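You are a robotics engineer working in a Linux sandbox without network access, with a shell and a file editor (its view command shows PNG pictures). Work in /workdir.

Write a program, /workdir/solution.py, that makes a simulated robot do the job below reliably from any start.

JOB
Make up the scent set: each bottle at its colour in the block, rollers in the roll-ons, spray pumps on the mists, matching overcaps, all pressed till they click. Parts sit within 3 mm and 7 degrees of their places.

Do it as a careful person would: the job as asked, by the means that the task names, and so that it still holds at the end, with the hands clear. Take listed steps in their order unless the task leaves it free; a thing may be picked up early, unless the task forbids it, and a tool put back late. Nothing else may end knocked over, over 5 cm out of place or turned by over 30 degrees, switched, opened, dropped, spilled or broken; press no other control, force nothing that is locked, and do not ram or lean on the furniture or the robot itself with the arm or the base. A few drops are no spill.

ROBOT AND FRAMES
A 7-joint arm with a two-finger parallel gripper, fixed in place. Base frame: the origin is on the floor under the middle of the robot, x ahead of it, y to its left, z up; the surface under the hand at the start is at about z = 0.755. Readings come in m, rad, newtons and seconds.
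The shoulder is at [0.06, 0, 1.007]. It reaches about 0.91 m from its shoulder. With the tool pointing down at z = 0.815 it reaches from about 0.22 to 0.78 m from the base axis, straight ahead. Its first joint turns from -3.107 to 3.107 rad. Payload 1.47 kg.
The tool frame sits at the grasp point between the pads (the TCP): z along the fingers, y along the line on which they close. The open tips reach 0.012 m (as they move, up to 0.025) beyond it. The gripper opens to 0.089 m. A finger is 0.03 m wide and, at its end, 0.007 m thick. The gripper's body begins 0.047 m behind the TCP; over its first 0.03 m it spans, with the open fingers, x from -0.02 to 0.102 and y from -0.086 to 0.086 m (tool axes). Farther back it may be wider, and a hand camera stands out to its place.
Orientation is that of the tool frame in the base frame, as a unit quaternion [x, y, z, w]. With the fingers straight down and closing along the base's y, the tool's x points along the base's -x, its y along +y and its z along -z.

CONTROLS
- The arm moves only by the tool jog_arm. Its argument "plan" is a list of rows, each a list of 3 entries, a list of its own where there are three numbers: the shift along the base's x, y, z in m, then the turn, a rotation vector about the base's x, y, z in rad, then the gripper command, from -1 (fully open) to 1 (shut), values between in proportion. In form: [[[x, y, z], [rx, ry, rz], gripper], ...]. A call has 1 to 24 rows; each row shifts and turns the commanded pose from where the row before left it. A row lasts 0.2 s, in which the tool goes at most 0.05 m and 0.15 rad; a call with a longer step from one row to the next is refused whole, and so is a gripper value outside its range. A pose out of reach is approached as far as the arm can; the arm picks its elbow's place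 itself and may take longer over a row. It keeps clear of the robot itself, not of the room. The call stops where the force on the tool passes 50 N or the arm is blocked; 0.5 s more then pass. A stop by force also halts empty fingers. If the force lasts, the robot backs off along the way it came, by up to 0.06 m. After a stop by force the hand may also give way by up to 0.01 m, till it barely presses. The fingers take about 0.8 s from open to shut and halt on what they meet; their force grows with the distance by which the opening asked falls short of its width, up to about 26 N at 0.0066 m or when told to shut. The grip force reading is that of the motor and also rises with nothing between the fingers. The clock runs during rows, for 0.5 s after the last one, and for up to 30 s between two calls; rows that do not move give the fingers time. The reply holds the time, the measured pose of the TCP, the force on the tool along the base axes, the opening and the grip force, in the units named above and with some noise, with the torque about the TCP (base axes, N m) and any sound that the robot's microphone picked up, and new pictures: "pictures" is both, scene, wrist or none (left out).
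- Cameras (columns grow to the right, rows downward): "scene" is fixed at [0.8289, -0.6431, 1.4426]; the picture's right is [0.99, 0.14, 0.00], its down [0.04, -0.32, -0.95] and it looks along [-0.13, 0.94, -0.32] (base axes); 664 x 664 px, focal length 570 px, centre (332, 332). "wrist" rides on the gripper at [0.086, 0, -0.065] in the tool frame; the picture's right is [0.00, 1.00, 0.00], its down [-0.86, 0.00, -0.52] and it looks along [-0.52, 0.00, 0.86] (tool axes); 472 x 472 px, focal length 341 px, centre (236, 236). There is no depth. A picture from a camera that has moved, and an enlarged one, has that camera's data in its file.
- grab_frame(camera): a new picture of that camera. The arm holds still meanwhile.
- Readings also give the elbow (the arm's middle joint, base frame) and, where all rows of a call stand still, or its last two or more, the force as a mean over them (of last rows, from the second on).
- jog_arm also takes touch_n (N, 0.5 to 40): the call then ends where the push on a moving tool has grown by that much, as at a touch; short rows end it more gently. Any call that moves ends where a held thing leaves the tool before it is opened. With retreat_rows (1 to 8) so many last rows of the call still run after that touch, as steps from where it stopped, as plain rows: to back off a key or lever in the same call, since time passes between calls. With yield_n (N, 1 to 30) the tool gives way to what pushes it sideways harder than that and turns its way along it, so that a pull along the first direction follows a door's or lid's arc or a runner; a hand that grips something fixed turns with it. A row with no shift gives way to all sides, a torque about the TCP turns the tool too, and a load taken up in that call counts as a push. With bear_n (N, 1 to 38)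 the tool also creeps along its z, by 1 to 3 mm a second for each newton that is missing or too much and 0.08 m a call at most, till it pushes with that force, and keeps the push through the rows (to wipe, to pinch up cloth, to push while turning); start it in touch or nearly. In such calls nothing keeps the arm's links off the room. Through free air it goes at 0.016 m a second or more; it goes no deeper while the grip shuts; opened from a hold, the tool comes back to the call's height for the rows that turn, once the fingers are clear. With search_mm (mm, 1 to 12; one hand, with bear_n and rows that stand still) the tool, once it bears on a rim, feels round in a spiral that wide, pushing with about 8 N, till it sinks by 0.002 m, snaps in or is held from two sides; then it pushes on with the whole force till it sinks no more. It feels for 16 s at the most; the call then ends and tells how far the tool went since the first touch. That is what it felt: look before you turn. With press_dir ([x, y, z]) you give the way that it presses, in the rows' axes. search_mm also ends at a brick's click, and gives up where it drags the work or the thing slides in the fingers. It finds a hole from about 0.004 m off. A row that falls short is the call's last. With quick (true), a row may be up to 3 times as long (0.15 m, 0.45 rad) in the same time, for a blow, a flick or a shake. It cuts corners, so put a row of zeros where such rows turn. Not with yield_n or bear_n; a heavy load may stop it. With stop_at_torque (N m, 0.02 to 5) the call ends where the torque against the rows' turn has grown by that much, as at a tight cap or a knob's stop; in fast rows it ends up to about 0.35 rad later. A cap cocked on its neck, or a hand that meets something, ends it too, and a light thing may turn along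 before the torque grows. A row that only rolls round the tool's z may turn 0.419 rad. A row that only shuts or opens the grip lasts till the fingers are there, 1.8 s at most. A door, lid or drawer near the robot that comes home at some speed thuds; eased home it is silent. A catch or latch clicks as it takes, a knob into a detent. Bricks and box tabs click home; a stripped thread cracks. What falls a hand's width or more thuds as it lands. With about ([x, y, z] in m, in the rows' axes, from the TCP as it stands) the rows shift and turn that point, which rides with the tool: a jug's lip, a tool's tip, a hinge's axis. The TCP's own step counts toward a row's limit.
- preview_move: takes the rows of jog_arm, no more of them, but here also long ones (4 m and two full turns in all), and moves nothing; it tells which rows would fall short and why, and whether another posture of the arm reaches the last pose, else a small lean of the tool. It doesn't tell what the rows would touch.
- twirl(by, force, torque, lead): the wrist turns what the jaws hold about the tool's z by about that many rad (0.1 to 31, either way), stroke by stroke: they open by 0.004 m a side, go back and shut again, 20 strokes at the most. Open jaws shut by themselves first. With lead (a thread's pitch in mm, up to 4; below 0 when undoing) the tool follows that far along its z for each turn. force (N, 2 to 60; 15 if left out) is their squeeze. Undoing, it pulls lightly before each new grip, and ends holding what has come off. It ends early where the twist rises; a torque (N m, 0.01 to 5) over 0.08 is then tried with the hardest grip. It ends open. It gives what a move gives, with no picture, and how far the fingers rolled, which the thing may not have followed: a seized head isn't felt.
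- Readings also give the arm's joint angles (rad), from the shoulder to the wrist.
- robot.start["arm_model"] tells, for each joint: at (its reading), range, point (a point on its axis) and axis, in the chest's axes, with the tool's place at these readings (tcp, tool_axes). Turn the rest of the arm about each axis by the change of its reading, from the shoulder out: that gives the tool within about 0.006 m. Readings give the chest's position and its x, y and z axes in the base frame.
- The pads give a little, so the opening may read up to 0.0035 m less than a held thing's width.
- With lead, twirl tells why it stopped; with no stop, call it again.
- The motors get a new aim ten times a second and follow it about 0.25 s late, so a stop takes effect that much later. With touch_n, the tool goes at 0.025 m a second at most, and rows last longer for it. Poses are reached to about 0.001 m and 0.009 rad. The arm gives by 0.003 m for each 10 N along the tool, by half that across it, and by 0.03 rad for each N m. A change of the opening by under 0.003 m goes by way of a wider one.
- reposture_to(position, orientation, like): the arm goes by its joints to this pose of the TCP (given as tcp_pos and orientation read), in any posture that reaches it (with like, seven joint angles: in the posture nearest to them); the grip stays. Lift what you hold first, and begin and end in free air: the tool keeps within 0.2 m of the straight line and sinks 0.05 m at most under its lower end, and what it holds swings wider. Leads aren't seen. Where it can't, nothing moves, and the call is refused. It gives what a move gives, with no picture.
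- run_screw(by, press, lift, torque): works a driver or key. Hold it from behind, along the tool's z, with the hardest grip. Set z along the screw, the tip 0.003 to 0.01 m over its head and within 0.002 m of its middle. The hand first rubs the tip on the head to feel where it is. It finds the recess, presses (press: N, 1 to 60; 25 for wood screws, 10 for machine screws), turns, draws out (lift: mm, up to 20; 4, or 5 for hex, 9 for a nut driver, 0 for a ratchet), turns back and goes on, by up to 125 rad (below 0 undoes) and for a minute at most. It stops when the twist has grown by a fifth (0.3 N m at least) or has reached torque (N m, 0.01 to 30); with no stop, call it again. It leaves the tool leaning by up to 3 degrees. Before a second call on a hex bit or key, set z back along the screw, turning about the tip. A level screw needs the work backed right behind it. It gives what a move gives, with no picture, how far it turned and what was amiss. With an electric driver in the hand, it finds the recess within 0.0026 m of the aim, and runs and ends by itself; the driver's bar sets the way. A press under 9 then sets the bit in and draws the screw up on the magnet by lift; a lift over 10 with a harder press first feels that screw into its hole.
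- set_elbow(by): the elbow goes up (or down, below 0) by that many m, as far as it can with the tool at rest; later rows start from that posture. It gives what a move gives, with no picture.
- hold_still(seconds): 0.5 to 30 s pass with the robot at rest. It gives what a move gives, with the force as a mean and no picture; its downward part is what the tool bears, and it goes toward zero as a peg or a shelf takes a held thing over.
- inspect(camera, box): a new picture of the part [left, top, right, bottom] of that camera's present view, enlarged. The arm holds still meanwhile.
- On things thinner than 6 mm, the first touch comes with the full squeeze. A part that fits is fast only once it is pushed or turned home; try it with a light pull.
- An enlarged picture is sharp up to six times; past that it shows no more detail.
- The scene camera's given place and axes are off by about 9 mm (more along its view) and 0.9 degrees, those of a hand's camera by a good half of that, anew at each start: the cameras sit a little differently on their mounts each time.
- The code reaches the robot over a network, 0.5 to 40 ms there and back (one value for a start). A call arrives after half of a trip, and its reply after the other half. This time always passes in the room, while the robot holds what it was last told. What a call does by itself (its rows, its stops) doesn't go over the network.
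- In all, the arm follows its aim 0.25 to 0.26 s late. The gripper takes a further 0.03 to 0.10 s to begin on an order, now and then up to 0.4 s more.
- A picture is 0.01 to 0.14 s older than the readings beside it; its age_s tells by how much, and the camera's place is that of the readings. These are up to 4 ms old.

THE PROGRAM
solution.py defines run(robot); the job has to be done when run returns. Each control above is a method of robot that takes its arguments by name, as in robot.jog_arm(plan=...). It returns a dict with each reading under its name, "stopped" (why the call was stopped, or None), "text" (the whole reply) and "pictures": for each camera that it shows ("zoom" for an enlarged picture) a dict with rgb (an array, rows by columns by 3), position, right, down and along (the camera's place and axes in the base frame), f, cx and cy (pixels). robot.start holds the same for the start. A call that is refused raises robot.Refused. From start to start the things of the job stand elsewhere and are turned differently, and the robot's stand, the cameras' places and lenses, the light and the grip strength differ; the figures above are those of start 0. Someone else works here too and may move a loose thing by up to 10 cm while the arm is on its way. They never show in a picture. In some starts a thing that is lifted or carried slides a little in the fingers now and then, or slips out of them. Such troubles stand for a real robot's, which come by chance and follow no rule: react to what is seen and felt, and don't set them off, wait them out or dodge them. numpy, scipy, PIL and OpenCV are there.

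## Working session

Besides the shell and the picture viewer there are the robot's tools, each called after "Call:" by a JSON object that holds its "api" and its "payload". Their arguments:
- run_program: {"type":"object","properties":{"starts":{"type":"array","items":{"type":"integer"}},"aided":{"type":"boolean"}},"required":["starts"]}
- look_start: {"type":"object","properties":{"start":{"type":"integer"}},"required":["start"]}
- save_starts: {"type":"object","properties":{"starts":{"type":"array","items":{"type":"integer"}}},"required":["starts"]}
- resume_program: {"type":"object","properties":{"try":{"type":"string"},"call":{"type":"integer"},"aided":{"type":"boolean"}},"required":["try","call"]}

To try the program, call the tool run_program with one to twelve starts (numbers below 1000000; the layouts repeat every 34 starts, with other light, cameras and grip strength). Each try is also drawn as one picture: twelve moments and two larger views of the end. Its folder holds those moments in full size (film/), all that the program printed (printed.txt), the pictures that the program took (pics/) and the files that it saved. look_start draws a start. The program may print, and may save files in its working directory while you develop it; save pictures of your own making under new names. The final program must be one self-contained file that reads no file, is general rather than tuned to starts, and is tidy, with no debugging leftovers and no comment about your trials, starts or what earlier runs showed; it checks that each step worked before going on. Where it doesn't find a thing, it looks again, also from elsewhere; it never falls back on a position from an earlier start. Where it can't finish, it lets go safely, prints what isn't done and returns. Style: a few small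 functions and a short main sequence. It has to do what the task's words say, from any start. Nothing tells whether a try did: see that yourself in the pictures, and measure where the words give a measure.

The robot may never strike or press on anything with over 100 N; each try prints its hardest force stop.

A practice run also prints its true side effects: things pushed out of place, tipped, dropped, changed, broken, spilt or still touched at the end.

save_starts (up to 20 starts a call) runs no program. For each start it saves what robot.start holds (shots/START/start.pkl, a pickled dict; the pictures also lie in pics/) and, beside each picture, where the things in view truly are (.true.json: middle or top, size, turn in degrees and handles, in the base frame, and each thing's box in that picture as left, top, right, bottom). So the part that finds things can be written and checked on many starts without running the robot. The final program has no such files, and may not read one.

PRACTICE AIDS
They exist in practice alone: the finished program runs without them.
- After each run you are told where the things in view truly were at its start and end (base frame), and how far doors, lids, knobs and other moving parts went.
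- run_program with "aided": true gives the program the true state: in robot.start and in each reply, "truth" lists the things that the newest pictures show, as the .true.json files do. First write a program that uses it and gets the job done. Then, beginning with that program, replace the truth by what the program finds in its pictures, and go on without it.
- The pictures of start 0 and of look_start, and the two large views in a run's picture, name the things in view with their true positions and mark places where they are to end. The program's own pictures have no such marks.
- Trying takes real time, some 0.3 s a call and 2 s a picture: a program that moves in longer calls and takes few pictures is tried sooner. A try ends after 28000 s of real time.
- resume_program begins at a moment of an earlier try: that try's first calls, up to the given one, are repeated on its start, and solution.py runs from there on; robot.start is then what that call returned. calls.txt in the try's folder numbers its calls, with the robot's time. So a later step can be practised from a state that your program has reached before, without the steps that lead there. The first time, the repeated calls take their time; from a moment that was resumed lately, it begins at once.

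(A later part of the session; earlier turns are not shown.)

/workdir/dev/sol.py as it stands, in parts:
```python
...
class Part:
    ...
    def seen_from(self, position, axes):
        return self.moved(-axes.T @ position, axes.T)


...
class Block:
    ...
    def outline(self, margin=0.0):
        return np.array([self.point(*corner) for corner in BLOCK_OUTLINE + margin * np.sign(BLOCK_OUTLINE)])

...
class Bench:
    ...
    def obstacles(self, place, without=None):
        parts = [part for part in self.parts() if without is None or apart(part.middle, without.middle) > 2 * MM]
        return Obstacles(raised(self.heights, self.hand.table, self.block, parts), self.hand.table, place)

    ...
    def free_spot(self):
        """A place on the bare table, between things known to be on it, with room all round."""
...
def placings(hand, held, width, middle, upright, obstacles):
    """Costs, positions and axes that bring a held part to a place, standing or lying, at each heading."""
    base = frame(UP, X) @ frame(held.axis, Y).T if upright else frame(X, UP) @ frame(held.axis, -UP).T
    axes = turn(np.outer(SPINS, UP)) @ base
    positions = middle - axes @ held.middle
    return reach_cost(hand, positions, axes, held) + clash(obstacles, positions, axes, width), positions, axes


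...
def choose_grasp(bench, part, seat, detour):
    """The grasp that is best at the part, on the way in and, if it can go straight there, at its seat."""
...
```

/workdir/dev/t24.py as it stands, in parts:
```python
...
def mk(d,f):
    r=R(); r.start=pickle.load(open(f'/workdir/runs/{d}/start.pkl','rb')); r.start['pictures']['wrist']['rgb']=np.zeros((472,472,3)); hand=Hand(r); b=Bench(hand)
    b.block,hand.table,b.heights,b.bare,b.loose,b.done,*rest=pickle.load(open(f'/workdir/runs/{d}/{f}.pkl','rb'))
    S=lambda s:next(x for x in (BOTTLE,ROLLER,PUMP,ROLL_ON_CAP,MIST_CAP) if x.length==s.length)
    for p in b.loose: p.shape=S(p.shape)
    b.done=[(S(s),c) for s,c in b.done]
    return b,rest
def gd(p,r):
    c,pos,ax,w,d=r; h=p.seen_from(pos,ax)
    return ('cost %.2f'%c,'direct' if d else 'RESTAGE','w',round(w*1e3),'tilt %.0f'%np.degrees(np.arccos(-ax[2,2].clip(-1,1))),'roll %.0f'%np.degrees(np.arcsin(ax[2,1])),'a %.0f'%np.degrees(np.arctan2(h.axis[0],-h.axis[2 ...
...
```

```bash
cd /workdir; sed -n 830,1230p dev/sol.py
```

```text
        middle = self.block.place(colour, HOLE_OFFSET) + (shape.seat + shape.length / 2 - BLOCK_TOP) * UP
        return Part(shape, None if shape in (ROLLER, PUMP) else colour, middle, UP)

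    def parts(self):
        return self.loose + [self.seat(*job) for job in self.done]

    def next_jobs(self):
        """The jobs of the earliest step that can still be tried and whose host is in place."""
        left = [job for job in self.jobs if job not in self.done]
        ready = [job for job in left if self.tries[job] < TRIES and job == next(j for j in left if j[1] == job[1])]
        return [job for job in ready if job[0].name == ready[0][0].name]

    def missing(self, colour):
        """The shapes of which more parts of a colour are needed than are known."""
        needed = Counter(job[0] for job in self.jobs if job not in self.done and self.seat(*job).colour == colour)
        return needed - Counter(part.shape for part in self.loose if part.colour == colour)

    def obstacles(self, place, without=None):
        parts = [part for part in self.parts() if without is None or apart(part.middle, without.middle) > 2 * MM]
        return Obstacles(raised(self.heights, self.hand.table, self.block, parts), self.hand.table, place)

    def sweep(self):
        """Pictures of the whole bench, from slightly different places each time."""
        hand, views, offset = self.hand, [], RNG.uniform(-4, 4)
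        for radius, first, last, count, pitch in RINGS:
            for bearing in heading(np.radians(np.linspace(first, last, count) + offset)):
                eye = np.append((hand.arm.shoulder + radius * bearing)[:2], hand.table + 0.33)
                views.append(hand.station(eye, bearing, pitch))
        return views

    def calibrate(self, views):
        """Finds the white balance, the block, the camera's mounting and, from the label, the jobs."""
        hand, level = self.hand, self.hand.table + BLOCK_TOP
        pixels = np.concatenate([view.rgb[::8, ::8].reshape(-1, 3) for view in views])
        order = np.argsort(pixels.mean(1))
        hand.lens.white = pixels[order[int(0.7 * len(order)):int(0.95 * len(order))]].mean(0)
        dark = np.median([view.rgb[..., 1] for view in views], 0) < 0.35 * hand.lens.white[1]
        hand.lens.fingers = cv2.dilate(dark.astype(np.uint8), disc(6)) > 0
        block = guess_block([patch for view in views for patch in patches(view, level)], level)
        for angle in (1.9, -1.9):
            bearing = turn(angle * UP) @ hand.arm.outward(block.origin)
            views = views + [hand.station(block.origin + 0.13 * bearing + 0.27 * UP, bearing, -0.45)]
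        sightings = [patch for view in views for patch in patches(view, level)]
        if fit_block(block, sightings, hand.lens) > 0.6:
            raise Loss("the pictures of the block do not agree")
        mists = read_mists(block, {view for view, _, _ in sightings})
        hand.table, self.block = block.origin[2] - BLOCK_TOP, block
        self.jobs = [(BOTTLE, colour) for colour in block.order]
        self.jobs += [(ROLLER, colour) for colour in block.order if colour not in mists]
        self.jobs += [(PUMP, colour) for colour in mists]
        self.jobs += [(MIST_CAP if colour in mists else ROLL_ON_CAP, colour) for colour in block.order]

    def locate_block(self):
        """Measures the block anew by its patches, and looks from higher up if they are not in view."""
        height = 0.27
        for _ in range(4):
            block, across = self.block, heading(self.block.yaw + np.pi / 2)
            side = np.copysign(1, across @ self.hand.arm.outward(block.origin))
            view = self.hand.station(block.point(0, -0.045) + height * UP, side * across, 0.16 * side - 0.28)
            sightings, fitted = list(patches(view, block.origin[2])), replace(block, origin=block.origin.copy())
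            if len(sightings) < 3 or fit_block(fitted, sightings) > 1.2:
                height = 0.38
                continue
            self.block = fitted
            if height < 0.3 and apart(fitted.outline(), block.outline()).max() < 0.02:
                return
            height = 0.27
        raise Loss("the block is not where it was")

    def inspect(self, spot, colour):
        """Looks closely at a spot, and notes and returns the part there if it is one that is missing."""
        views, fits = list(self.hand.look_round(spot)), []
        shapes = dict.fromkeys(job[0] for job in self.jobs if self.seat(*job).colour == colour)
        for _ in range(2):
            fits += [part for shape in shapes for part in fit_resting(views, spot, self.hand.table, shape, colour)]
            part = max(fits, key=lambda part: part.score)
            if not 0.52 < part.score < SURE_SCORE:
                break
            spot = part.middle
        known = any(np.linalg.norm(part.middle - other.middle) < 0.012 for other in self.parts())
        if part.score > LEAST_SCORE and part.shape in self.missing(colour) and not known:
            self.loose.append(part)
            return part

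    def search(self, views, colour):
        """Drops the parts of a colour that the views no longer show, and finds those that are missing."""
        spots = likely_spots(views, self.hand.table, colour, self.block.cloud(-22, 8, 0))
        spots = [spot for spot in spots if 0.27 < apart(spot, self.hand.arm.shoulder) < 0.88]
        def shown(part):
            return any(part.covers(spot, 0.01) for spot in spots)
        self.loose = [part for part in self.loose if part.colour != colour or shown(part)]
        stack = [self.seat(*job) for job in self.done if job[1] == colour]
        if stack and not shown(stack[0]) and not self.hand.sees(stack[-1], SEATED_SCORE):
            self.done = [job for job in self.done if job[1] != colour]
        for spot in spots[:12 if colour else 25]:
            if self.missing(colour) and not any(part.covers(spot, 0.006) for part in self.parts()):
                self.inspect(spot, colour)

    def survey(self):
        """Looks over the whole bench, measures the parts that are still needed and maps the rest."""
        views = self.sweep()
        if self.block:
            self.refind_block(views)
        else:
            self.calibrate(views)
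        for colour in [*COLOURS, None]:
            self.search(views, colour)
        known = np.concatenate([self.block.cloud(), *map(Part.cloud, self.parts())])
        self.heights = cv2.fillConvexPoly(height_map(views, self.hand.table, known), cells(self.block.outline(6 * MM)), 0)
        self.bare, self.stale = bare_table(views, self.hand.table, known), False
        self.known_table += [*self.block.outline(0.04), *(part.middle for part in self.loose)]

    def refind_block(self, views):
        sightings = [patch for view in views for patch in patches(view, self.block.origin[2])]
        if len(sightings) > 10:
            fit_block(self.block, sightings)
        self.locate_block()

    def free_spot(self):
        """A place on the bare table, between things known to be on it, with room all round."""
        free = (raised(self.heights, self.hand.table, self.block, self.parts()) < 2 * MM) & self.bare
        room = cv2.distanceTransform(free.astype(np.uint8), cv2.DIST_L2, 5) * CELL
        amid = cv2.fillConvexPoly(np.zeros(free.shape, np.uint8), cv2.convexHull(cells(np.array(self.known_table))), 1) > 0
        spots = places(amid, self.hand.table)
        merit = np.minimum(room[amid], 0.06) - 0.15 * abs(apart(spots, self.hand.arm.shoulder) - 0.47)
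        return spots[merit.argmax()]


# ---------------------------------------------------------------- choosing grasps

def side_grips(shape, angle):
    """Grips across a shape whose axis leans by an angle in the plane of the pads.

    Each is a row of the part's middle and axis in the tool frame, its width, the length of the
    line on which the pads touch it, and whether they stay clear of its host when it is seated.
    """
    x, z = np.meshgrid(*[np.arange(-64, 65) * MM] * 2)
    axis = np.array([np.sin(angle), 0, -np.cos(angle)])
    height, across = shape.length / 2 + x * axis[0] + z * axis[2], z * axis[0] - x * axis[2]
    over_table = height + shape.seat
    host = np.where(over_table < BLOCK_TOP + 3 * MM, 1, BOTTLE.radius(over_table - HOLE_FLOOR) * (shape is not BOTTLE))
    width, host_width = (cv2.dilate(np.sqrt(np.maximum(radius ** 2 - across ** 2, 0)), np.ones((41, 33)))
                         for radius in (shape.radius(height), host))
    middles = np.dstack([-x, 0 * x, PAD_MIDDLE - z])
    usable = middles[..., 2] - shape.depth(axis) > -12 * MM
    usable[1::2, ::2] = usable[::2, 1::2] = False
    for low, high, radius in zip(shape.heights, shape.heights[1:], shape.radii):
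        if high - low > 5 * MM and abs(shape.radius(high - MM) - radius) < 0.1 * MM:
            line = ramp(abs(across), MM, 0) * ((low < height) & (height < high))
            touch = [cv2.boxFilter(line, -1, size, normalize=False) * MM for size in ((29, 39), (25, 33), (17, 27))]
            fits = usable & (width < radius + 0.2 * MM) & (touch[0] > 4 * MM)
            seatable = (host_width < radius - 0.5 * MM) & (radius == shape.radii.max()) & (abs(angle) < 1.06)
            yield from np.c_[middles[fits], np.tile([*axis, 2 * radius], (fits.sum(), 1)),
                             np.mean(touch, 0)[fits], seatable[fits]]


@cache
def grips(shape):
    """The columns of all grips of a shape. Short parts can also be held by their ends."""
    rows = [row for angle in np.radians(np.arange(-150, 151, 7.5)) for row in side_grips(shape, angle)]
    if shape.length < 40 * MM:
        rows += [(x * MM, 0, z * MM, 0, 1, 0, shape.length, 4 * MM, 0) for x, z in product(range(-12, 13, 3), range(14, 23))]
    rows = np.array(rows)
    return rows[:, :3], rows[:, 3:6], rows[:, 6], rows[:, 7], rows[:, 8] > 0


def grip_costs(shape, detour):
    """How poor each grip is. detour is the cost of having to lay the part down and grip it anew."""
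    middles, axes, widths, touches, seatable = grips(shape)
    slant = np.arccos(-axes[:, 2])
    costs = 1.5 * ramp(touches, 13 * MM, 2 * MM) + 5 * np.linalg.norm(middles - 0.01 * UP, axis=1)
    costs += 0.6 * ramp(widths, 2 * shape.radii.max(), 0)
    return costs + np.where(seatable, 0.65 * slant ** 2, detour + 0.7 * np.sin(2 * slant) ** 2)


def turn_costs(bench, part, axes):
    """How poor each way to turn the tool at a part is: far from upright, out of reach or tried in vain."""
    leans = np.arccos(np.clip(-axes[..., 2, 2], -1, 1))
    costs, allowed = np.where(leans < 1.06, 0.65 * leans ** 2, np.inf), leans < 1.06
    costs[allowed] += reach_cost(bench.hand, part.middle - 0.015 * axes[allowed][:, :, 2], axes[allowed])
    for place, tried in bench.mishaps:
        costs += 1.5 * ramp(abs((axes * tried).sum(-2)).min(-1), 0.8, 1) * part.covers(place, 0.02)
    return costs


def clash(obstacles, positions, axes, widths):
    """The cost of the hand's nearness to obstacles at each pose, with the fingers round such widths."""
    points = hand_points(0) + np.multiply.outer(widths + 2 * PLAY, hand_points(1) - hand_points(0))
    return obstacles.cost(positions[:, None] + points @ axes.swapaxes(1, 2))


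def reach_cost(hand, positions, axes, held=None):
    """Endless where a pose or the hover over it is out of reach, else slight for a rolled wrist."""
    hovers = lifted(positions, axes, hand.table + HOVER, held)
    joints, within = hand.arm.solve(np.r_[positions, hovers], np.r_[axes, axes])
    return np.where(within.reshape(2, -1).all(0), 0.03 * abs(joints[:len(axes), 6]), np.inf)


def placings(hand, held, width, middle, upright, obstacles):
    """Costs, positions and axes that bring a held part to a place, standing or lying, at each heading."""
    base = frame(UP, X) @ frame(held.axis, Y).T if upright else frame(X, UP) @ frame(held.axis, -UP).T
    axes = turn(np.outer(SPINS, UP)) @ base
    positions = middle - axes @ held.middle
    return reach_cost(hand, positions, axes, held) + clash(obstacles, positions, axes, width), positions, axes


def shortlist(bench, part, detour, obstacles):
    """The cheapest grip for each turn of the tool, as (cost, number of the grip, tool axes), best first."""
    middles, held_axes, widths, _, seatable = grips(part.shape)
    held_axes, kinds = np.unique(held_axes, axis=0, return_inverse=True)
    rolls = frame(part.axis, np.cross(part.axis, UP + 1e-3 * X)) @ turn(np.outer(SPINS, UP))
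    axes = rolls @ frame(held_axes, Y + 1e-6 * X).swapaxes(1, 2)[:, None]
    costs = (grip_costs(part.shape, detour)[:, None] + turn_costs(bench, part, axes)[kinds]).ravel()
    order, found = np.argsort(costs)[:np.isfinite(costs).sum()], {}
    for batch in (order[first:first + 2000] for first in range(0, len(order), 2000)):
        if found and costs[batch[0]] > min(found.values())[0] + 0.3:
            break
        rows, spins = np.divmod(batch, len(SPINS))
        poses = axes[kinds[rows], spins]
        positions = part.middle - np.einsum("nij,nj->ni", poses, middles[rows])
        clear = (positions[:, 2:] + poses[:, 2] @ PAD_TIPS.T).min(1) > bench.hand.table + MM
        totals = costs[batch][clear] + clash(obstacles, positions[clear], poses[clear], widths[rows[clear]])
        for total, row, spin in zip(totals, rows[clear], spins[clear]):
            key = kinds[row], spin, seatable[row]
            found[key] = min(found.get(key, (np.inf,)), (total, row, spin))
    return [(total, row, axes[kinds[row], spin]) for total, row, spin in sorted(found.values())]


@dataclass
class Grasp:
    cost: float
    position: np.ndarray = None
    axes: np.ndarray = None
    width: float = 0.0
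    seatable: bool = False


def choose_grasp(bench, part, seat, detour):
    """The grasp that is best at the part, on the way in and, if it can go straight there, at its seat."""
    middles, held_axes, widths, _, seatable = grips(part.shape)
    at_part, at_seat, best = bench.obstacles(part.middle, part), bench.obstacles(seat.middle, seat), Grasp(np.inf)
    for cost, row, axes in shortlist(bench, part, detour, at_part)[:40]:
        if cost < best.cost:
            held, position = replace(part, middle=middles[row], axis=held_axes[row]), part.middle - axes @ middles[row]
            cost += reach_cost(bench.hand, position[None], axes[None], held)[0]
            cost += 0.5 * clash(at_part, (position + 0.02 * way_in(axes))[None], axes[None], widths[row])[0]
            if seatable[row]:
                cost += placings(bench.hand, held, widths[row], seat.middle, True, at_seat)[0].min()
            if cost < best.cost:
                best = Grasp(cost, position, axes, widths[row], seatable[row])
    if best.position is None:
        raise Setback(f"no grasp of a {part.shape.name} is in reach")
    return best


# ---------------------------------------------------------------- the job

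def measure_again(bench, part):
    """Replaces a part by what a close look at its place shows."""
    if part in bench.loose:
        bench.loose.remove(part)
    again = bench.inspect(part.middle, part.colour)
    if not again or again.shape is not part.shape:
        raise Loss(f"a {part.shape.name} is no longer where it was")
    return again


def pick(bench, part, grasp):
    """Checks that the part is still there, grips it and draws it clear."""
    hand, approach = bench.hand, grasp.position + 0.025 * way_in(grasp.axes)
    hand.go_over(approach, grasp.axes)
    if fit_in_place([hand.close_up(part.middle, 0.05)], part) < 0.7 * part.score:
        again = measure_again(bench, part)
        if np.linalg.norm(again.middle - part.middle) > 1.5 * MM or again.axis @ part.axis < 0.99:
            raise (Loss if apart(again.middle, part.middle) > 0.02 else Setback)(f"a {part.shape.name} has moved")
        part = again
        hand.go_over(approach, grasp.axes)
    hand.grip(grasp.width + 2 * PLAY)
    level = abs(grasp.axes[2, 1]) < 0.05
    arrived = (level or hand.feel(approach, grasp.axes) < 3 * MM) and hand.feel(grasp.position, grasp.axes) < 3 * MM
    held = part.seen_from(hand.position, hand.axes)
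    if not arrived or abs(hand.grip(0) - grasp.width + 0.5 * MM) > 2 * MM:
        bench.mishaps.append((part.middle, grasp.axes))
        hand.let_go(grasp.width)
        measure_again(bench, part)
        raise Setback("the fingers did not close on the part" if arrived else "the fingers met something on the way")
    bench.loose.remove(part)
    hand.take(held)


def lay_down(bench):
    """Puts the held part on a free spot, turned so that it is easy to grip again, and measures it there."""
    hand = bench.hand
    hand.rise()
    hand.check_hold()
    held = hand.held
    upright = held.axis[2] < -0.8 and held.shape is not PUMP
    for _ in range(3):
        spot = bench.free_spot()
        middle, obstacles = spot + held.shape.depth(UP if upright else X) * UP, bench.obstacles(spot)
        costs, positions, axes = placings(hand, held, hand.held_width, middle, upright, obstacles)
        if not upright:
            slanted = (replace(held, middle=0.035 * UP, axis=unit([side, 0, -1])) for side in (-1, 1))
            costs += np.min([placings(hand, next_hold, 0.025, middle, False, obstacles)[0] for next_hold in slanted], 0)
        hand.go_over(positions[costs.argmin()], axes[costs.argmin()])
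        if hand.feel(positions[costs.argmin()] - 0.012 * UP) > 4 * MM:
            part = hand.carried()
            hand.let_go(hand.held_width)
            measure_again(bench, part)
            return
        bench.bare &= cv2.circle(np.ones_like(bench.bare, np.uint8), cells(spot), 25, 0, -1) > 0
    raise Setback("no place to lay the part down was found")


def insert(bench, job):
    """Lowers the held part into its host and presses it home. Returns how far it stays above its seat."""
    hand, shape = bench.hand, job[0]
    bench.locate_block()
    seat, depth = bench.seat(*job), shape.entry - shape.seat
    costs, positions, axes = placings(hand, hand.held, hand.held_width, seat.middle, True, bench.obstacles(seat.middle, seat))
    hand.go_over(positions[costs.argmin()], axes[costs.argmin()])
    hand.check_hold()
    axes = Rotation.align_vectors(UP, hand.carried().axis)[0].as_matrix() @ hand.axes
    position, hand.clicked = seat.middle - axes @ hand.held.middle, False
    def short():
        return hand.position[2] - position[2]
    if hand.feel(position + (depth + 5 * MM) * UP, axes) < 3 * MM:
        hand.feel(position - 4 * MM * UP, axes)
    if 3 * MM < short() < depth + 4 * MM and not hand.clicked:
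        hand.press(8 if shape is BOTTLE else 18, search_mm=4)
    for force in () if shape is BOTTLE else (18, 30):
        if -3 * MM < short() < 5 * MM and not hand.clicked:
            hand.press(force)
    return short()


def fit_part(bench, job):
    """Seats the held part and lets go of it, checking by depth, click and a look that it is home."""
    hand, shape = bench.hand, job[0]
    for _ in range(3):
        short = insert(bench, job)
        if hand.clicked or -3 * MM < short < 4 * MM:
            part, clicked = hand.carried(), hand.clicked
            hand.let_go(hand.held_width)
            if (clicked or shape is BOTTLE) and hand.sees(bench.seat(*job), SEATED_SCORE):
                bench.done.append(job)
                return
            bench.loose.append(replace(part, score=LEAST_SCORE))
            raise Setback(f"a {shape.name} did not go home")
    raise Setback(f"a {shape.name} did not go in")


def do_one(bench, jobs):
    """Does one of the jobs, with the part that has been tried least and lies highest."""
    pairs = [(part, job) for part, job in product(bench.loose, jobs) if part.shape is job[0] and part.colour in (None, job[1])]
    if not pairs:
        bench.tries.update(jobs * 3)
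        raise Loss(f"no {jobs[0][0].name} was found")
    def trouble(pair):
        return sum(pair[0].covers(place, 0.02) for place, _ in bench.mishaps), -pair[0].middle[2], bench.tries[pair[1]]
    part, job = min(pairs, key=trouble)
    bench.tries[job] += 1
    grasp = choose_grasp(bench, part, bench.seat(*job), 1.5 + 1.5 * bench.tries[job])
    pick(bench, part, grasp)
    if grasp.seatable:
        fit_part(bench, job)


def report(bench):
    if not bench.jobs:
        print("Not done: the block was not found.")
    for shape, colour in bench.jobs:
        if (shape, colour) not in bench.done:
            print(f"Not done: the {shape.name} at the {colour} place.")


def run(robot):
    hand = Hand(robot)
    bench = Bench(hand)
    for _ in range(70):
        try:
            if hand.held:
                lay_down(bench)
            elif hand.state["clock"] > TIME_LIMIT or bench.jobs and not bench.next_jobs():
                break
            elif bench.stale:
                hand.clear()
                bench.survey()
            else:
                do_one(bench, bench.next_jobs())
        except Setback as setback:
            print(f"Setback: {setback}.")
            bench.stale |= isinstance(setback, Loss)
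    hand.clear()
    report(bench)
```

```bash
cd /workdir; cat dev/wrap.py; cat dev/rl.py; cat dev/t24.py; cat dev/t20.py; cat solution.py; ls runs
```

```text
"""dev wrapper: logs calls and fits"""
import sys,time,pickle,traceback,os,shutil,numpy as np
sys.path.insert(0,'/workdir/dev')
import sol
from sol import *
np.set_printoptions(precision=1,suppress=True,linewidth=200)
CALLS=[]; ST={'truth':{}, 'clock':0}
LOG=None; T0=time.time(); SIM_LIMIT=1500; REAL_LIMIT=3000
class Guard(BaseException): pass
def log(*a):
    print(f'[{len(CALLS)} {ST["clock"]:.0f}s]',*a,file=LOG,flush=True)
def slim(r):
    r=dict(r)
    if r.get('pictures'): r['pictures']={k:{a:b for a,b in p.items() if a!='rgb'} for k,p in r['pictures'].items()}
    return r
class Proxy:
    def __init__(s,robot):
        s._r=robot; s.start=robot.start; s.Refused=robot.Refused
    def __getattr__(s,name):
        f=getattr(s._r,name)
        def call(**kw):
            if ST['clock']>SIM_LIMIT or time.time()-T0>REAL_LIMIT or os.path.exists('/workdir/STOP'): raise Guard()
            try: r=f(**kw)
            except s.Refused as e:
                CALLS.append((name,kw,{'refused':str(e)})); log('REFUSED',name,str(e)[:150]); raise
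            CALLS.append((name,kw,slim(r))); ST['clock']=r.get('clock',ST['clock'])
            if r.get('truth'): ST['truth']=r['truth']
            if r.get('heard') or (r.get('stopped') and name!='inspect'):
                log('  ',name,{k:v for k,v in kw.items() if k in('touch_n','bear_n')},'heard',r.get('heard'),'|',(r.get('stopped') or '')[14:60].replace('the force on the tool changed by as much as','touch'),'| F',np.array(r['ft_force']),'z %.1f'%(r['tcp_pos'][2]*1e3))
            return r
        return call
def near(p):
    t=ST['truth']
    if not t: return ''
    o=min(t,key=lambda o:np.linalg.norm(np.array(o['centre'])-p)); d=(p-np.array(o['centre']))*1e3
    return f"~{o['name']} d{d} tilt {o['tilt']}" if np.linalg.norm(d)<40 else '~none'
def desc(p): return f"{p.shape.name[:6]} {p.colour} {p.middle*1e3} ax {np.degrees(np.arccos(np.clip(p.axis[2],-1,1))):.0f} sc {p.score:.2f}"
def patch(owner,name,after):
    f=getattr(owner,name)
    def g(*a,**k):
        t=time.process_time(); r=f(*a,**k)
        if name=='fit_resting': r=list(r)
        after(r,time.process_time()-t,*a); return r
    setattr(owner,name,g)
def setup():
    fr=sol.fit_resting; FITS=[]
    def fit(*a):
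        r=list(fr(*a)); FITS.extend(r); return r
    sol.fit_resting=fit
    def ins(r,t,b,spot,c):
        p=max(FITS,key=lambda p:p.score); log('fit' if r else 'rej',spot*1e3,'->',desc(p),len(FITS),near(p.middle)); FITS.clear()
    patch(sol.Bench,'inspect',ins)
    patch(sol,'fit_in_place',lambda r,t,v,p:log(' inplace%d %.2f'%(len(v),r),desc(p),near(p.middle)))
    patch(sol,'fit_held',lambda r,t,v,p,c:log(' held' if r is p else ' SLID',desc(r),'shift',(r.middle-p.middle)*1e3,'ang %.1f'%np.degrees(np.linalg.norm(r.axis-p.axis)),near(r.middle)))
    def g(r,t,b,p,*a):
        h=p.seen_from(r.position,r.axes); ax=r.axes.clip(-1,1)
        log('GRASP',desc(p),'cost %.2f'%r.cost,'direct' if r.seatable else 'RESTAGE','w',round(r.width*1e3),'tilt %.0f'%np.degrees(np.arccos(-ax[2,2])),'roll %.0f'%np.degrees(np.arcsin(ax[2,1])),'a %.0f'%np.degrees(np.arctan2(h.axis[0],-h.axis[2])),h.middle*1e3,'t %.1f'%t)
        if r.cost>3: pickle.dump((b.block,b.hand.table,b.heights,b.bare,b.loose,b.done,p,r),open(f'plan{len(CALLS)}.pkl','wb'))
    patch(sol,'choose_grasp',g)
    def sv(r,t,b):
        log('SURVEY cpu %.0f'%t,'table %.1f'%(b.hand.table*1e3),len(b.loose),'loose; missing',[(c,s.name) for c in [*COLOURS,None] for s in b.missing(c)])
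        pickle.dump((b.block,b.hand.table,b.heights,b.bare,b.loose,b.done,b.hand.lens),open(f'survey{len(CALLS)}.pkl','wb'))
    patch(sol.Bench,'survey',sv)
    patch(sol.Bench,'locate_block',lambda r,t,b:log(' block',b.block.origin*1e3,'%.2f'%np.degrees(b.block.yaw)))
    patch(sol,'insert',lambda r,t,b,job:log(' INSERT',job[0].name,job[1],'short %.1f'%(r*1e3),b.hand.clicked))
    patch(sol,'pick',lambda r,t,b,*a:log(' picked w %.1f'%(b.hand.held_width*1e3)))
    patch(sol,'lay_down',lambda r,t,b,*a:log(' LAID DOWN'))
    init=Setback.__init__
    def sb(self,m): init(self,m); log('SETBACK',m)
    Setback.__init__=sb
def run(robot):
    global LOG
    LOG=open('log.txt','w'); setup(); shutil.copy('/workdir/dev/sol.py','sol_used.py')
    pickle.dump(slim(robot.start),open('start.pkl','wb'))
    try: sol.run(Proxy(robot))
    except Guard: print('GUARD stop'); log('GUARD')
    except Exception: traceback.print_exc(file=sys.stdout); traceback.print_exc(file=LOG)
    finally:
        log('END cpu %.0f real %.0f'%(time.process_time(),time.time()-T0)); pickle.dump(CALLS,open('calls.pkl','wb'))
"""run loader"""
import pickle,glob,os,numpy as np
from PIL import Image
from sol import *
from data import montage
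np.set_printoptions(precision=1,suppress=True,linewidth=200)
class Run:
    def __init__(s,name):
        s.d=f'/workdir/runs/{name}'; s.calls=pickle.load(open(s.d+'/calls.pkl','rb')); s.start=pickle.load(open(s.d+'/start.pkl','rb'))
        s.surveys=sorted(int(f.split('survey')[-1][:-4]) for f in glob.glob(s.d+'/survey*.pkl'))
        fs=sorted([f for f in glob.glob(s.d+'/pics/*.png') if '/000_' not in f],key=lambda f:int(os.path.basename(f).split('_')[0]))
        s.files=dict(zip([i+1 for i,c in enumerate(s.calls) if c[2].get('pictures')],fs))
        if s.surveys: s.lens=s.survey(s.surveys[0])[-1]
    def survey(s,n): return pickle.load(open(f'{s.d}/survey{n}.pkl','rb'))
    def state(s,n):
        return next(c[2] for c in s.calls[:n][::-1] if 'tcp_pos' in c[2])
    def pose(s,n):
        t=s.state(n); return np.array(t['tcp_pos']),Rotation.from_quat(t['orientation']).as_matrix()
    def view(s,n):
        (k,p),=s.calls[n-1][2]['pictures'].items()
        return View({**p,'rgb':np.array(Image.open(s.files[n]).convert('RGB'))},s.pose(n)[1],s.lens)
    def views(s,a,b,name=None): return [s.view(n) for n in range(a,b+1) if s.calls[n-1][0] in ((name,) if name else ('inspect','grab_frame'))]
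    def truth(s,n): return next(c[2]['truth'] for c in s.calls[:n][::-1] if c[2].get('truth'))
def show(v,parts=(),size=400,cols=((255,0,0),(0,255,0),(0,128,255))):
    im=(v.image()*200).clip(0,255).astype(np.uint8); k=size/len(im); im=cv2.resize(im,(size,size),interpolation=cv2.INTER_AREA)
    for p,c in zip(parts,cols):
        side=unit(np.cross(p.axis,v.eye-p.middle))
        for sg in (1,-1):
            pts=p.middle+np.outer(p.shape.heights-p.shape.length/2,p.axis)+sg*np.outer(p.shape.radii,side)
            cv2.polylines(im,[(((v.project(pts)+.5)*k-.5)*16).astype(np.int32)],False,c,1,cv2.LINE_AA,4)
    return im
from rl import *
from relief import hcol
class R: pass
def mk(d,f):
    r=R(); r.start=pickle.load(open(f'/workdir/runs/{d}/start.pkl','rb')); r.start['pictures']['wrist']['rgb']=np.zeros((472,472,3)); hand=Hand(r); b=Bench(hand)
    b.block,hand.table,b.heights,b.bare,b.loose,b.done,*rest=pickle.load(open(f'/workdir/runs/{d}/{f}.pkl','rb'))
    S=lambda s:next(x for x in (BOTTLE,ROLLER,PUMP,ROLL_ON_CAP,MIST_CAP) if x.length==s.length)
    for p in b.loose: p.shape=S(p.shape)
    b.done=[(S(s),c) for s,c in b.done]
    return b,rest
def gd(p,r):
    c,pos,ax,w,d=r; h=p.seen_from(pos,ax)
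    return ('cost %.2f'%c,'direct' if d else 'RESTAGE','w',round(w*1e3),'tilt %.0f'%np.degrees(np.arccos(-ax[2,2].clip(-1,1))),'roll %.0f'%np.degrees(np.arcsin(ax[2,1])),'a %.0f'%np.degrees(np.arctan2(h.axis[0],-h.axis[2])),h.middle*1e3)
def bench(a,b,k=1.3):
    ang=np.arctan2(b.origin[1],b.origin[0]-.06)-np.pi/2; c,s=np.cos(ang),np.sin(ang); M=np.array([[c,s,0],[s,-c,0]])*k
    M[:,2]=np.array([450,200])-M[:,:2]@((b.origin[:2]-MAP_CORNER)/CELL)
    return cv2.warpAffine(a,M,(900,420),flags=cv2.INTER_NEAREST)
def hm(b):
    H=raised(b.heights,b.hand.table,b.block,b.parts()); im=hcol(H,H>0); im[(H==0)&b.bare]=(90,90,90); return bench(im,b.block)
if __name__=='__main__':
    b,_=mk('011_start27','survey365'); p=[p for p in b.loose if p.shape is BOTTLE][0]
    p.middle=np.array([.2515,.3675,.7675]); o=b.hand.arm.outward(p.middle)
    for a in range(0,360,45):
        p.axis=turn(np.radians(a)*UP)@o
        print(a,*gd(p,choose_grasp(b,p,b.seat(BOTTLE,'blue'),9)))
    montage([hm(b),hm(mk('011_start27','survey195')[0]),hm(mk('011_start1','survey345')[0]),hm(mk('011_start1','survey1944')[0])],2)
from data2 import *
import time,sys,os
np.set_printoptions(precision=3,suppress=True,linewidth=170)
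res=pickle.load(open('fits.pkl','rb')); SH={'bottle':BOTTLE,'roller':ROLLER,'pump':PUMP,'cap33':ROLL_ON_CAP,'cap37':MIST_CAP}
class R: pass
def mk(s):
    r=R(); r.start=pickle.load(open(f'../shots/{s}/start.pkl','rb')); hand=Hand(r); b=Bench(hand)
    f=f'/tmp/B{s}.pkl'
    parts=[Part(SH[r[0]],r[1],r[2],r[3]) for k,r in res.items() if k[0]==s]
    if not os.path.exists(f):
        views,sv,lens,blk,log,truth,sg,e=old(s); table=blk.origin[2]-BLOCK_TOP
        pickle.dump((blk,table,height_map(sv,table,blk,parts),bare_table(sv,table,parts)),open(f,'wb'))
    b.block,hand.table,b.heights,b.bare=pickle.load(open(f,'rb')); b.loose=parts
    return b
if __name__=='__main__':
  if sys.argv[1]=='g':
    for sh in (BOTTLE,ROLLER,PUMP,ROLL_ON_CAP):
        g=grips(sh); g=g[g[:,8]>0]; a=np.degrees(np.arctan2(g[:,3],-g[:,5])).round(1)
        print(sh.name,[(float(x),int((a==x).sum()),round(g[a==x,7].max()*1e3,1).item()) for x in np.unique(a) if x>=0])
  else:
    for s in map(int,sys.argv[1:]):
        b=mk(s)
        for p in sorted(b.loose,key=lambda p:([BOTTLE,ROLLER,PUMP,ROLL_ON_CAP,MIST_CAP].index(p.shape),-p.middle[2])):
            t=time.time()
            try: c,pos,ax,w,d=choose_grasp(b,p,b.seat(p.shape,p.colour or 'blue'),2.2)
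            except Setback as e: print(s,p.shape.name,e); continue
            h=p.seen_from(pos,ax)
            if p.axis[2]<0.95 or c>0.8: print(s,p.shape.name[:6],p.colour,'r %.2f'%apart(p.middle,b.hand.arm.shoulder),'rise %.2f'%p.axis[2],'cost %.2f'%c,'direct' if d else 'RESTAGE','w',round(w*1e3),'tilt %.0f'%np.degrees(np.arccos(-ax[2,2])),'roll %.0f'%np.degrees(np.arcsin(ax[2,1])),'a %.0f'%np.degrees(np.arctan2(h.axis[0],-h.axis[2])),(h.middle*1e3).round(),'t %.1f'%(time.time()-t))
            b.loose.remove(p)
import sys; sys.path.insert(0,'/workdir/dev')
from wrap import run
002_start1
004_start0
005_start0
006_start0
006_start5
006_start6
006_start7
007_start0
008_start0
009_start0
010_start0
010_start1
010_start12
010_start16
010_start26
010_start27
010_start3
010_start4
010_start5
010_start6
010_start7
010_start8
011_start1
011_start27
```

```bash
cd /workdir/dev; python - <<'E'
import re
s=open('t24.py').read()
s=s.replace("c,pos,ax,w,d=r; h","c,pos,ax,w,d=r.cost,r.position,r.axes,r.width,r.seatable; h")
open('t24.py','w').write(s)
E
cat > t27.py <<'E'
from t24 import *
import time
b,_=mk('011_start27','survey195')
print(len(b.loose))
b.known_table=[*b.block.outline(0.04),*(p.middle for p in b.loose)]
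for p in b.loose:
    t=time.time(); r=choose_grasp(b,p,b.seat(p.shape,p.colour or 'blue'),3)
    print(p.shape.name,p.colour,'rise %.2f'%p.axis[2],*gd(p,r),'t %.1f'%(time.time()-t))
    h=p.seen_from(r.position,r.axes)
    if r.seatable:
        seat=b.seat(p.shape,p.colour or 'blue'); c,pos,ax=placings(b.hand,h,r.width,seat.middle,True,b.obstacles(seat.middle,seat)); print('   seat costs',np.round(c,1))
print(b.free_spot())
E
time python t27.py; ls /workdir/runs/011_start27/*.pkl; ls /tmp/B*.pkl
```

```text
15
overcap pink rise 1.00 cost 0.11 direct w 25 tilt 8 roll 0 a 7 [-8.   0.  15.5] t 2.7
   seat costs [0.  0.  0.  0.  0.  0.1 0.1 0.1 0.1 0.1 inf inf inf 0.1 0.1 0.1 0.1 0.1 0.  0.  0.  0.  0.  0. ]
bottle pink rise 1.00 cost 0.16 direct w 24 tilt 15 roll 0 a 15 [-3.   0.  20.5] t 1.2
   seat costs [0.  0.  0.2 0.2 0.  0.1 0.1 0.1 0.1 0.3 inf inf inf 0.2 0.3 0.1 0.1 0.1 0.  0.  0.  0.  0.2 0.2]
overcap blue rise 1.00 cost 0.01 direct w 25 tilt 0 roll 0 a 0 [0.  0.  9.5] t 3.2
   seat costs [0.  0.  0.  0.  0.  0.1 0.1 0.1 0.1 0.1 inf inf 0.1 0.1 0.1 0.1 0.1 0.  0.  0.  0.  0.  0.  0. ]
bottle blue rise 0.42 cost 0.99 direct w 24 tilt 51 roll 14 a -15 [-6.   0.  23.5] t 1.3
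   seat costs [0.  0.  0.  0.  0.  0.  0.  0.1 0.1 0.1 inf inf 0.1 0.1 0.1 0.  0.  0.  0.  0.  0.  0.  0.  0. ]
overcap yellow rise 1.00 cost 0.01 direct w 25 tilt 0 roll 0 a 0 [ 1.  -0.  10.5] t 3.0
   seat costs [0.  0.  0.  0.  0.  0.1 0.1 0.1 0.1 0.1 inf inf 0.1 0.1 0.1 0.1 0.  0.  0.  0.  0.  0.  0.  0. ]
bottle yellow rise 1.00 cost 0.05 direct w 24 tilt 0 roll 0 a 0 [ 1.   0.  18.5] t 1.0
   seat costs [0.  0.  0.  0.  0.  0.1 0.1 0.1 0.1 0.1 inf inf 0.1 0.1 0.1 0.1 0.  0.  0.  0.  0.  0.  0.  0. ]
overcap purple rise 1.00 cost 0.09 direct w 25 tilt 0 roll 0 a 0 [ 4.   0.  17.5] t 2.9
   seat costs [0.  0.  0.  0.  0.  0.1 0.1 0.1 0.1 inf inf inf 0.1 0.1 0.1 0.1 0.  0.  0.  0.  0.  0.  0.  0. ]
bottle purple rise 1.00 cost 0.05 direct w 24 tilt 0 roll 0 a 0 [ 1.   0.  18.5] t 1.5
   seat costs [0.  0.  0.  0.  0.  0.1 0.1 0.1 0.1 inf inf inf 0.1 0.1 0.1 0.1 0.  0.  0.  0.  0.  0.  0.  0. ]
overcap green rise 1.00 cost 0.02 direct w 25 tilt 0 roll 0 a 0 [-1.   0.  10.5] t 2.2
   seat costs [0.  0.  0.  0.  0.1 0.1 0.1 0.1 0.1 inf inf 0.1 0.1 0.1 0.1 0.1 0.  0.  0.  0.  0.  0.  0.  0. ]
bottle green rise 1.00 cost 0.07 direct w 24 tilt 0 roll 0 a 0 [ 1.   0.  18.5] t 1.3
   seat costs [0.  0.  0.  0.  0.1 0.1 0.1 0.1 0.1 inf inf 0.1 0.1 0.1 0.1 0.1 0.  0.  0.  0.  0.  0.  0.  0. ]
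spray pump None rise 0.21 cost 2.78 direct w 19 tilt 42 roll -15 a 38 [ 4.   0.  35.5] t 1.1
   seat costs [0.1 0.1 0.1 0.1 0.1 0.1 0.1 0.1 inf inf inf inf inf inf 0.1 0.1 0.1 0.1 0.1 0.1 0.1 0.1 0.  0. ]
roller None rise 1.00 cost 1.02 direct w 14 tilt 0 roll 0 a 0 [ 0.   0.  21.5] t 1.1
   seat costs [0.  0.  0.  0.  0.  0.1 0.1 0.1 0.1 0.1 inf inf 0.1 0.1 0.1 0.1 0.1 0.  0.  0.  0.  0.  0.  0. ]
roller None rise 1.00 cost 1.02 direct w 14 tilt 0 roll 0 a 0 [ 0.   0.  21.5] t 0.8
   seat costs [0.  0.  0.  0.  0.  0.1 0.1 0.1 0.1 0.1 inf inf 0.1 0.1 0.1 0.1 0.1 0.  0.  0.  0.  0.  0.  0. ]
roller None rise 1.00 cost 1.21 direct w 14 tilt 8 roll 0 a -7 [ 3.   0.  22.5] t 0.8
   seat costs [0.  0.  0.  0.  0.  0.  0.1 0.1 0.1 0.1 inf inf 0.1 0.1 0.1 0.1 0.  0.  0.  0.  0.  0.  0.  0. ]
spray pump None rise 0.00 cost 3.63 RESTAGE w 3 tilt 0 roll 0 a 90 [17.  -0.  18.5] t 0.5
[0.3 0.4 0.8]
/workdir/runs/011_start27/start.pkl
/workdir/runs/011_start27/survey195.pkl
/workdir/runs/011_start27/survey365.pkl
/tmp/B0.pkl
/tmp/B1.pkl
/tmp/B12.pkl
/tmp/B16.pkl
/tmp/B26.pkl
/tmp/B27.pkl
/tmp/B3.pkl
/tmp/B4.pkl
/tmp/B5.pkl
/tmp/B6.pkl
/tmp/B7.pkl
/tmp/B8.pkl
real	0m27.334s
user	0m25.933s
sys	0m1.576s
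```

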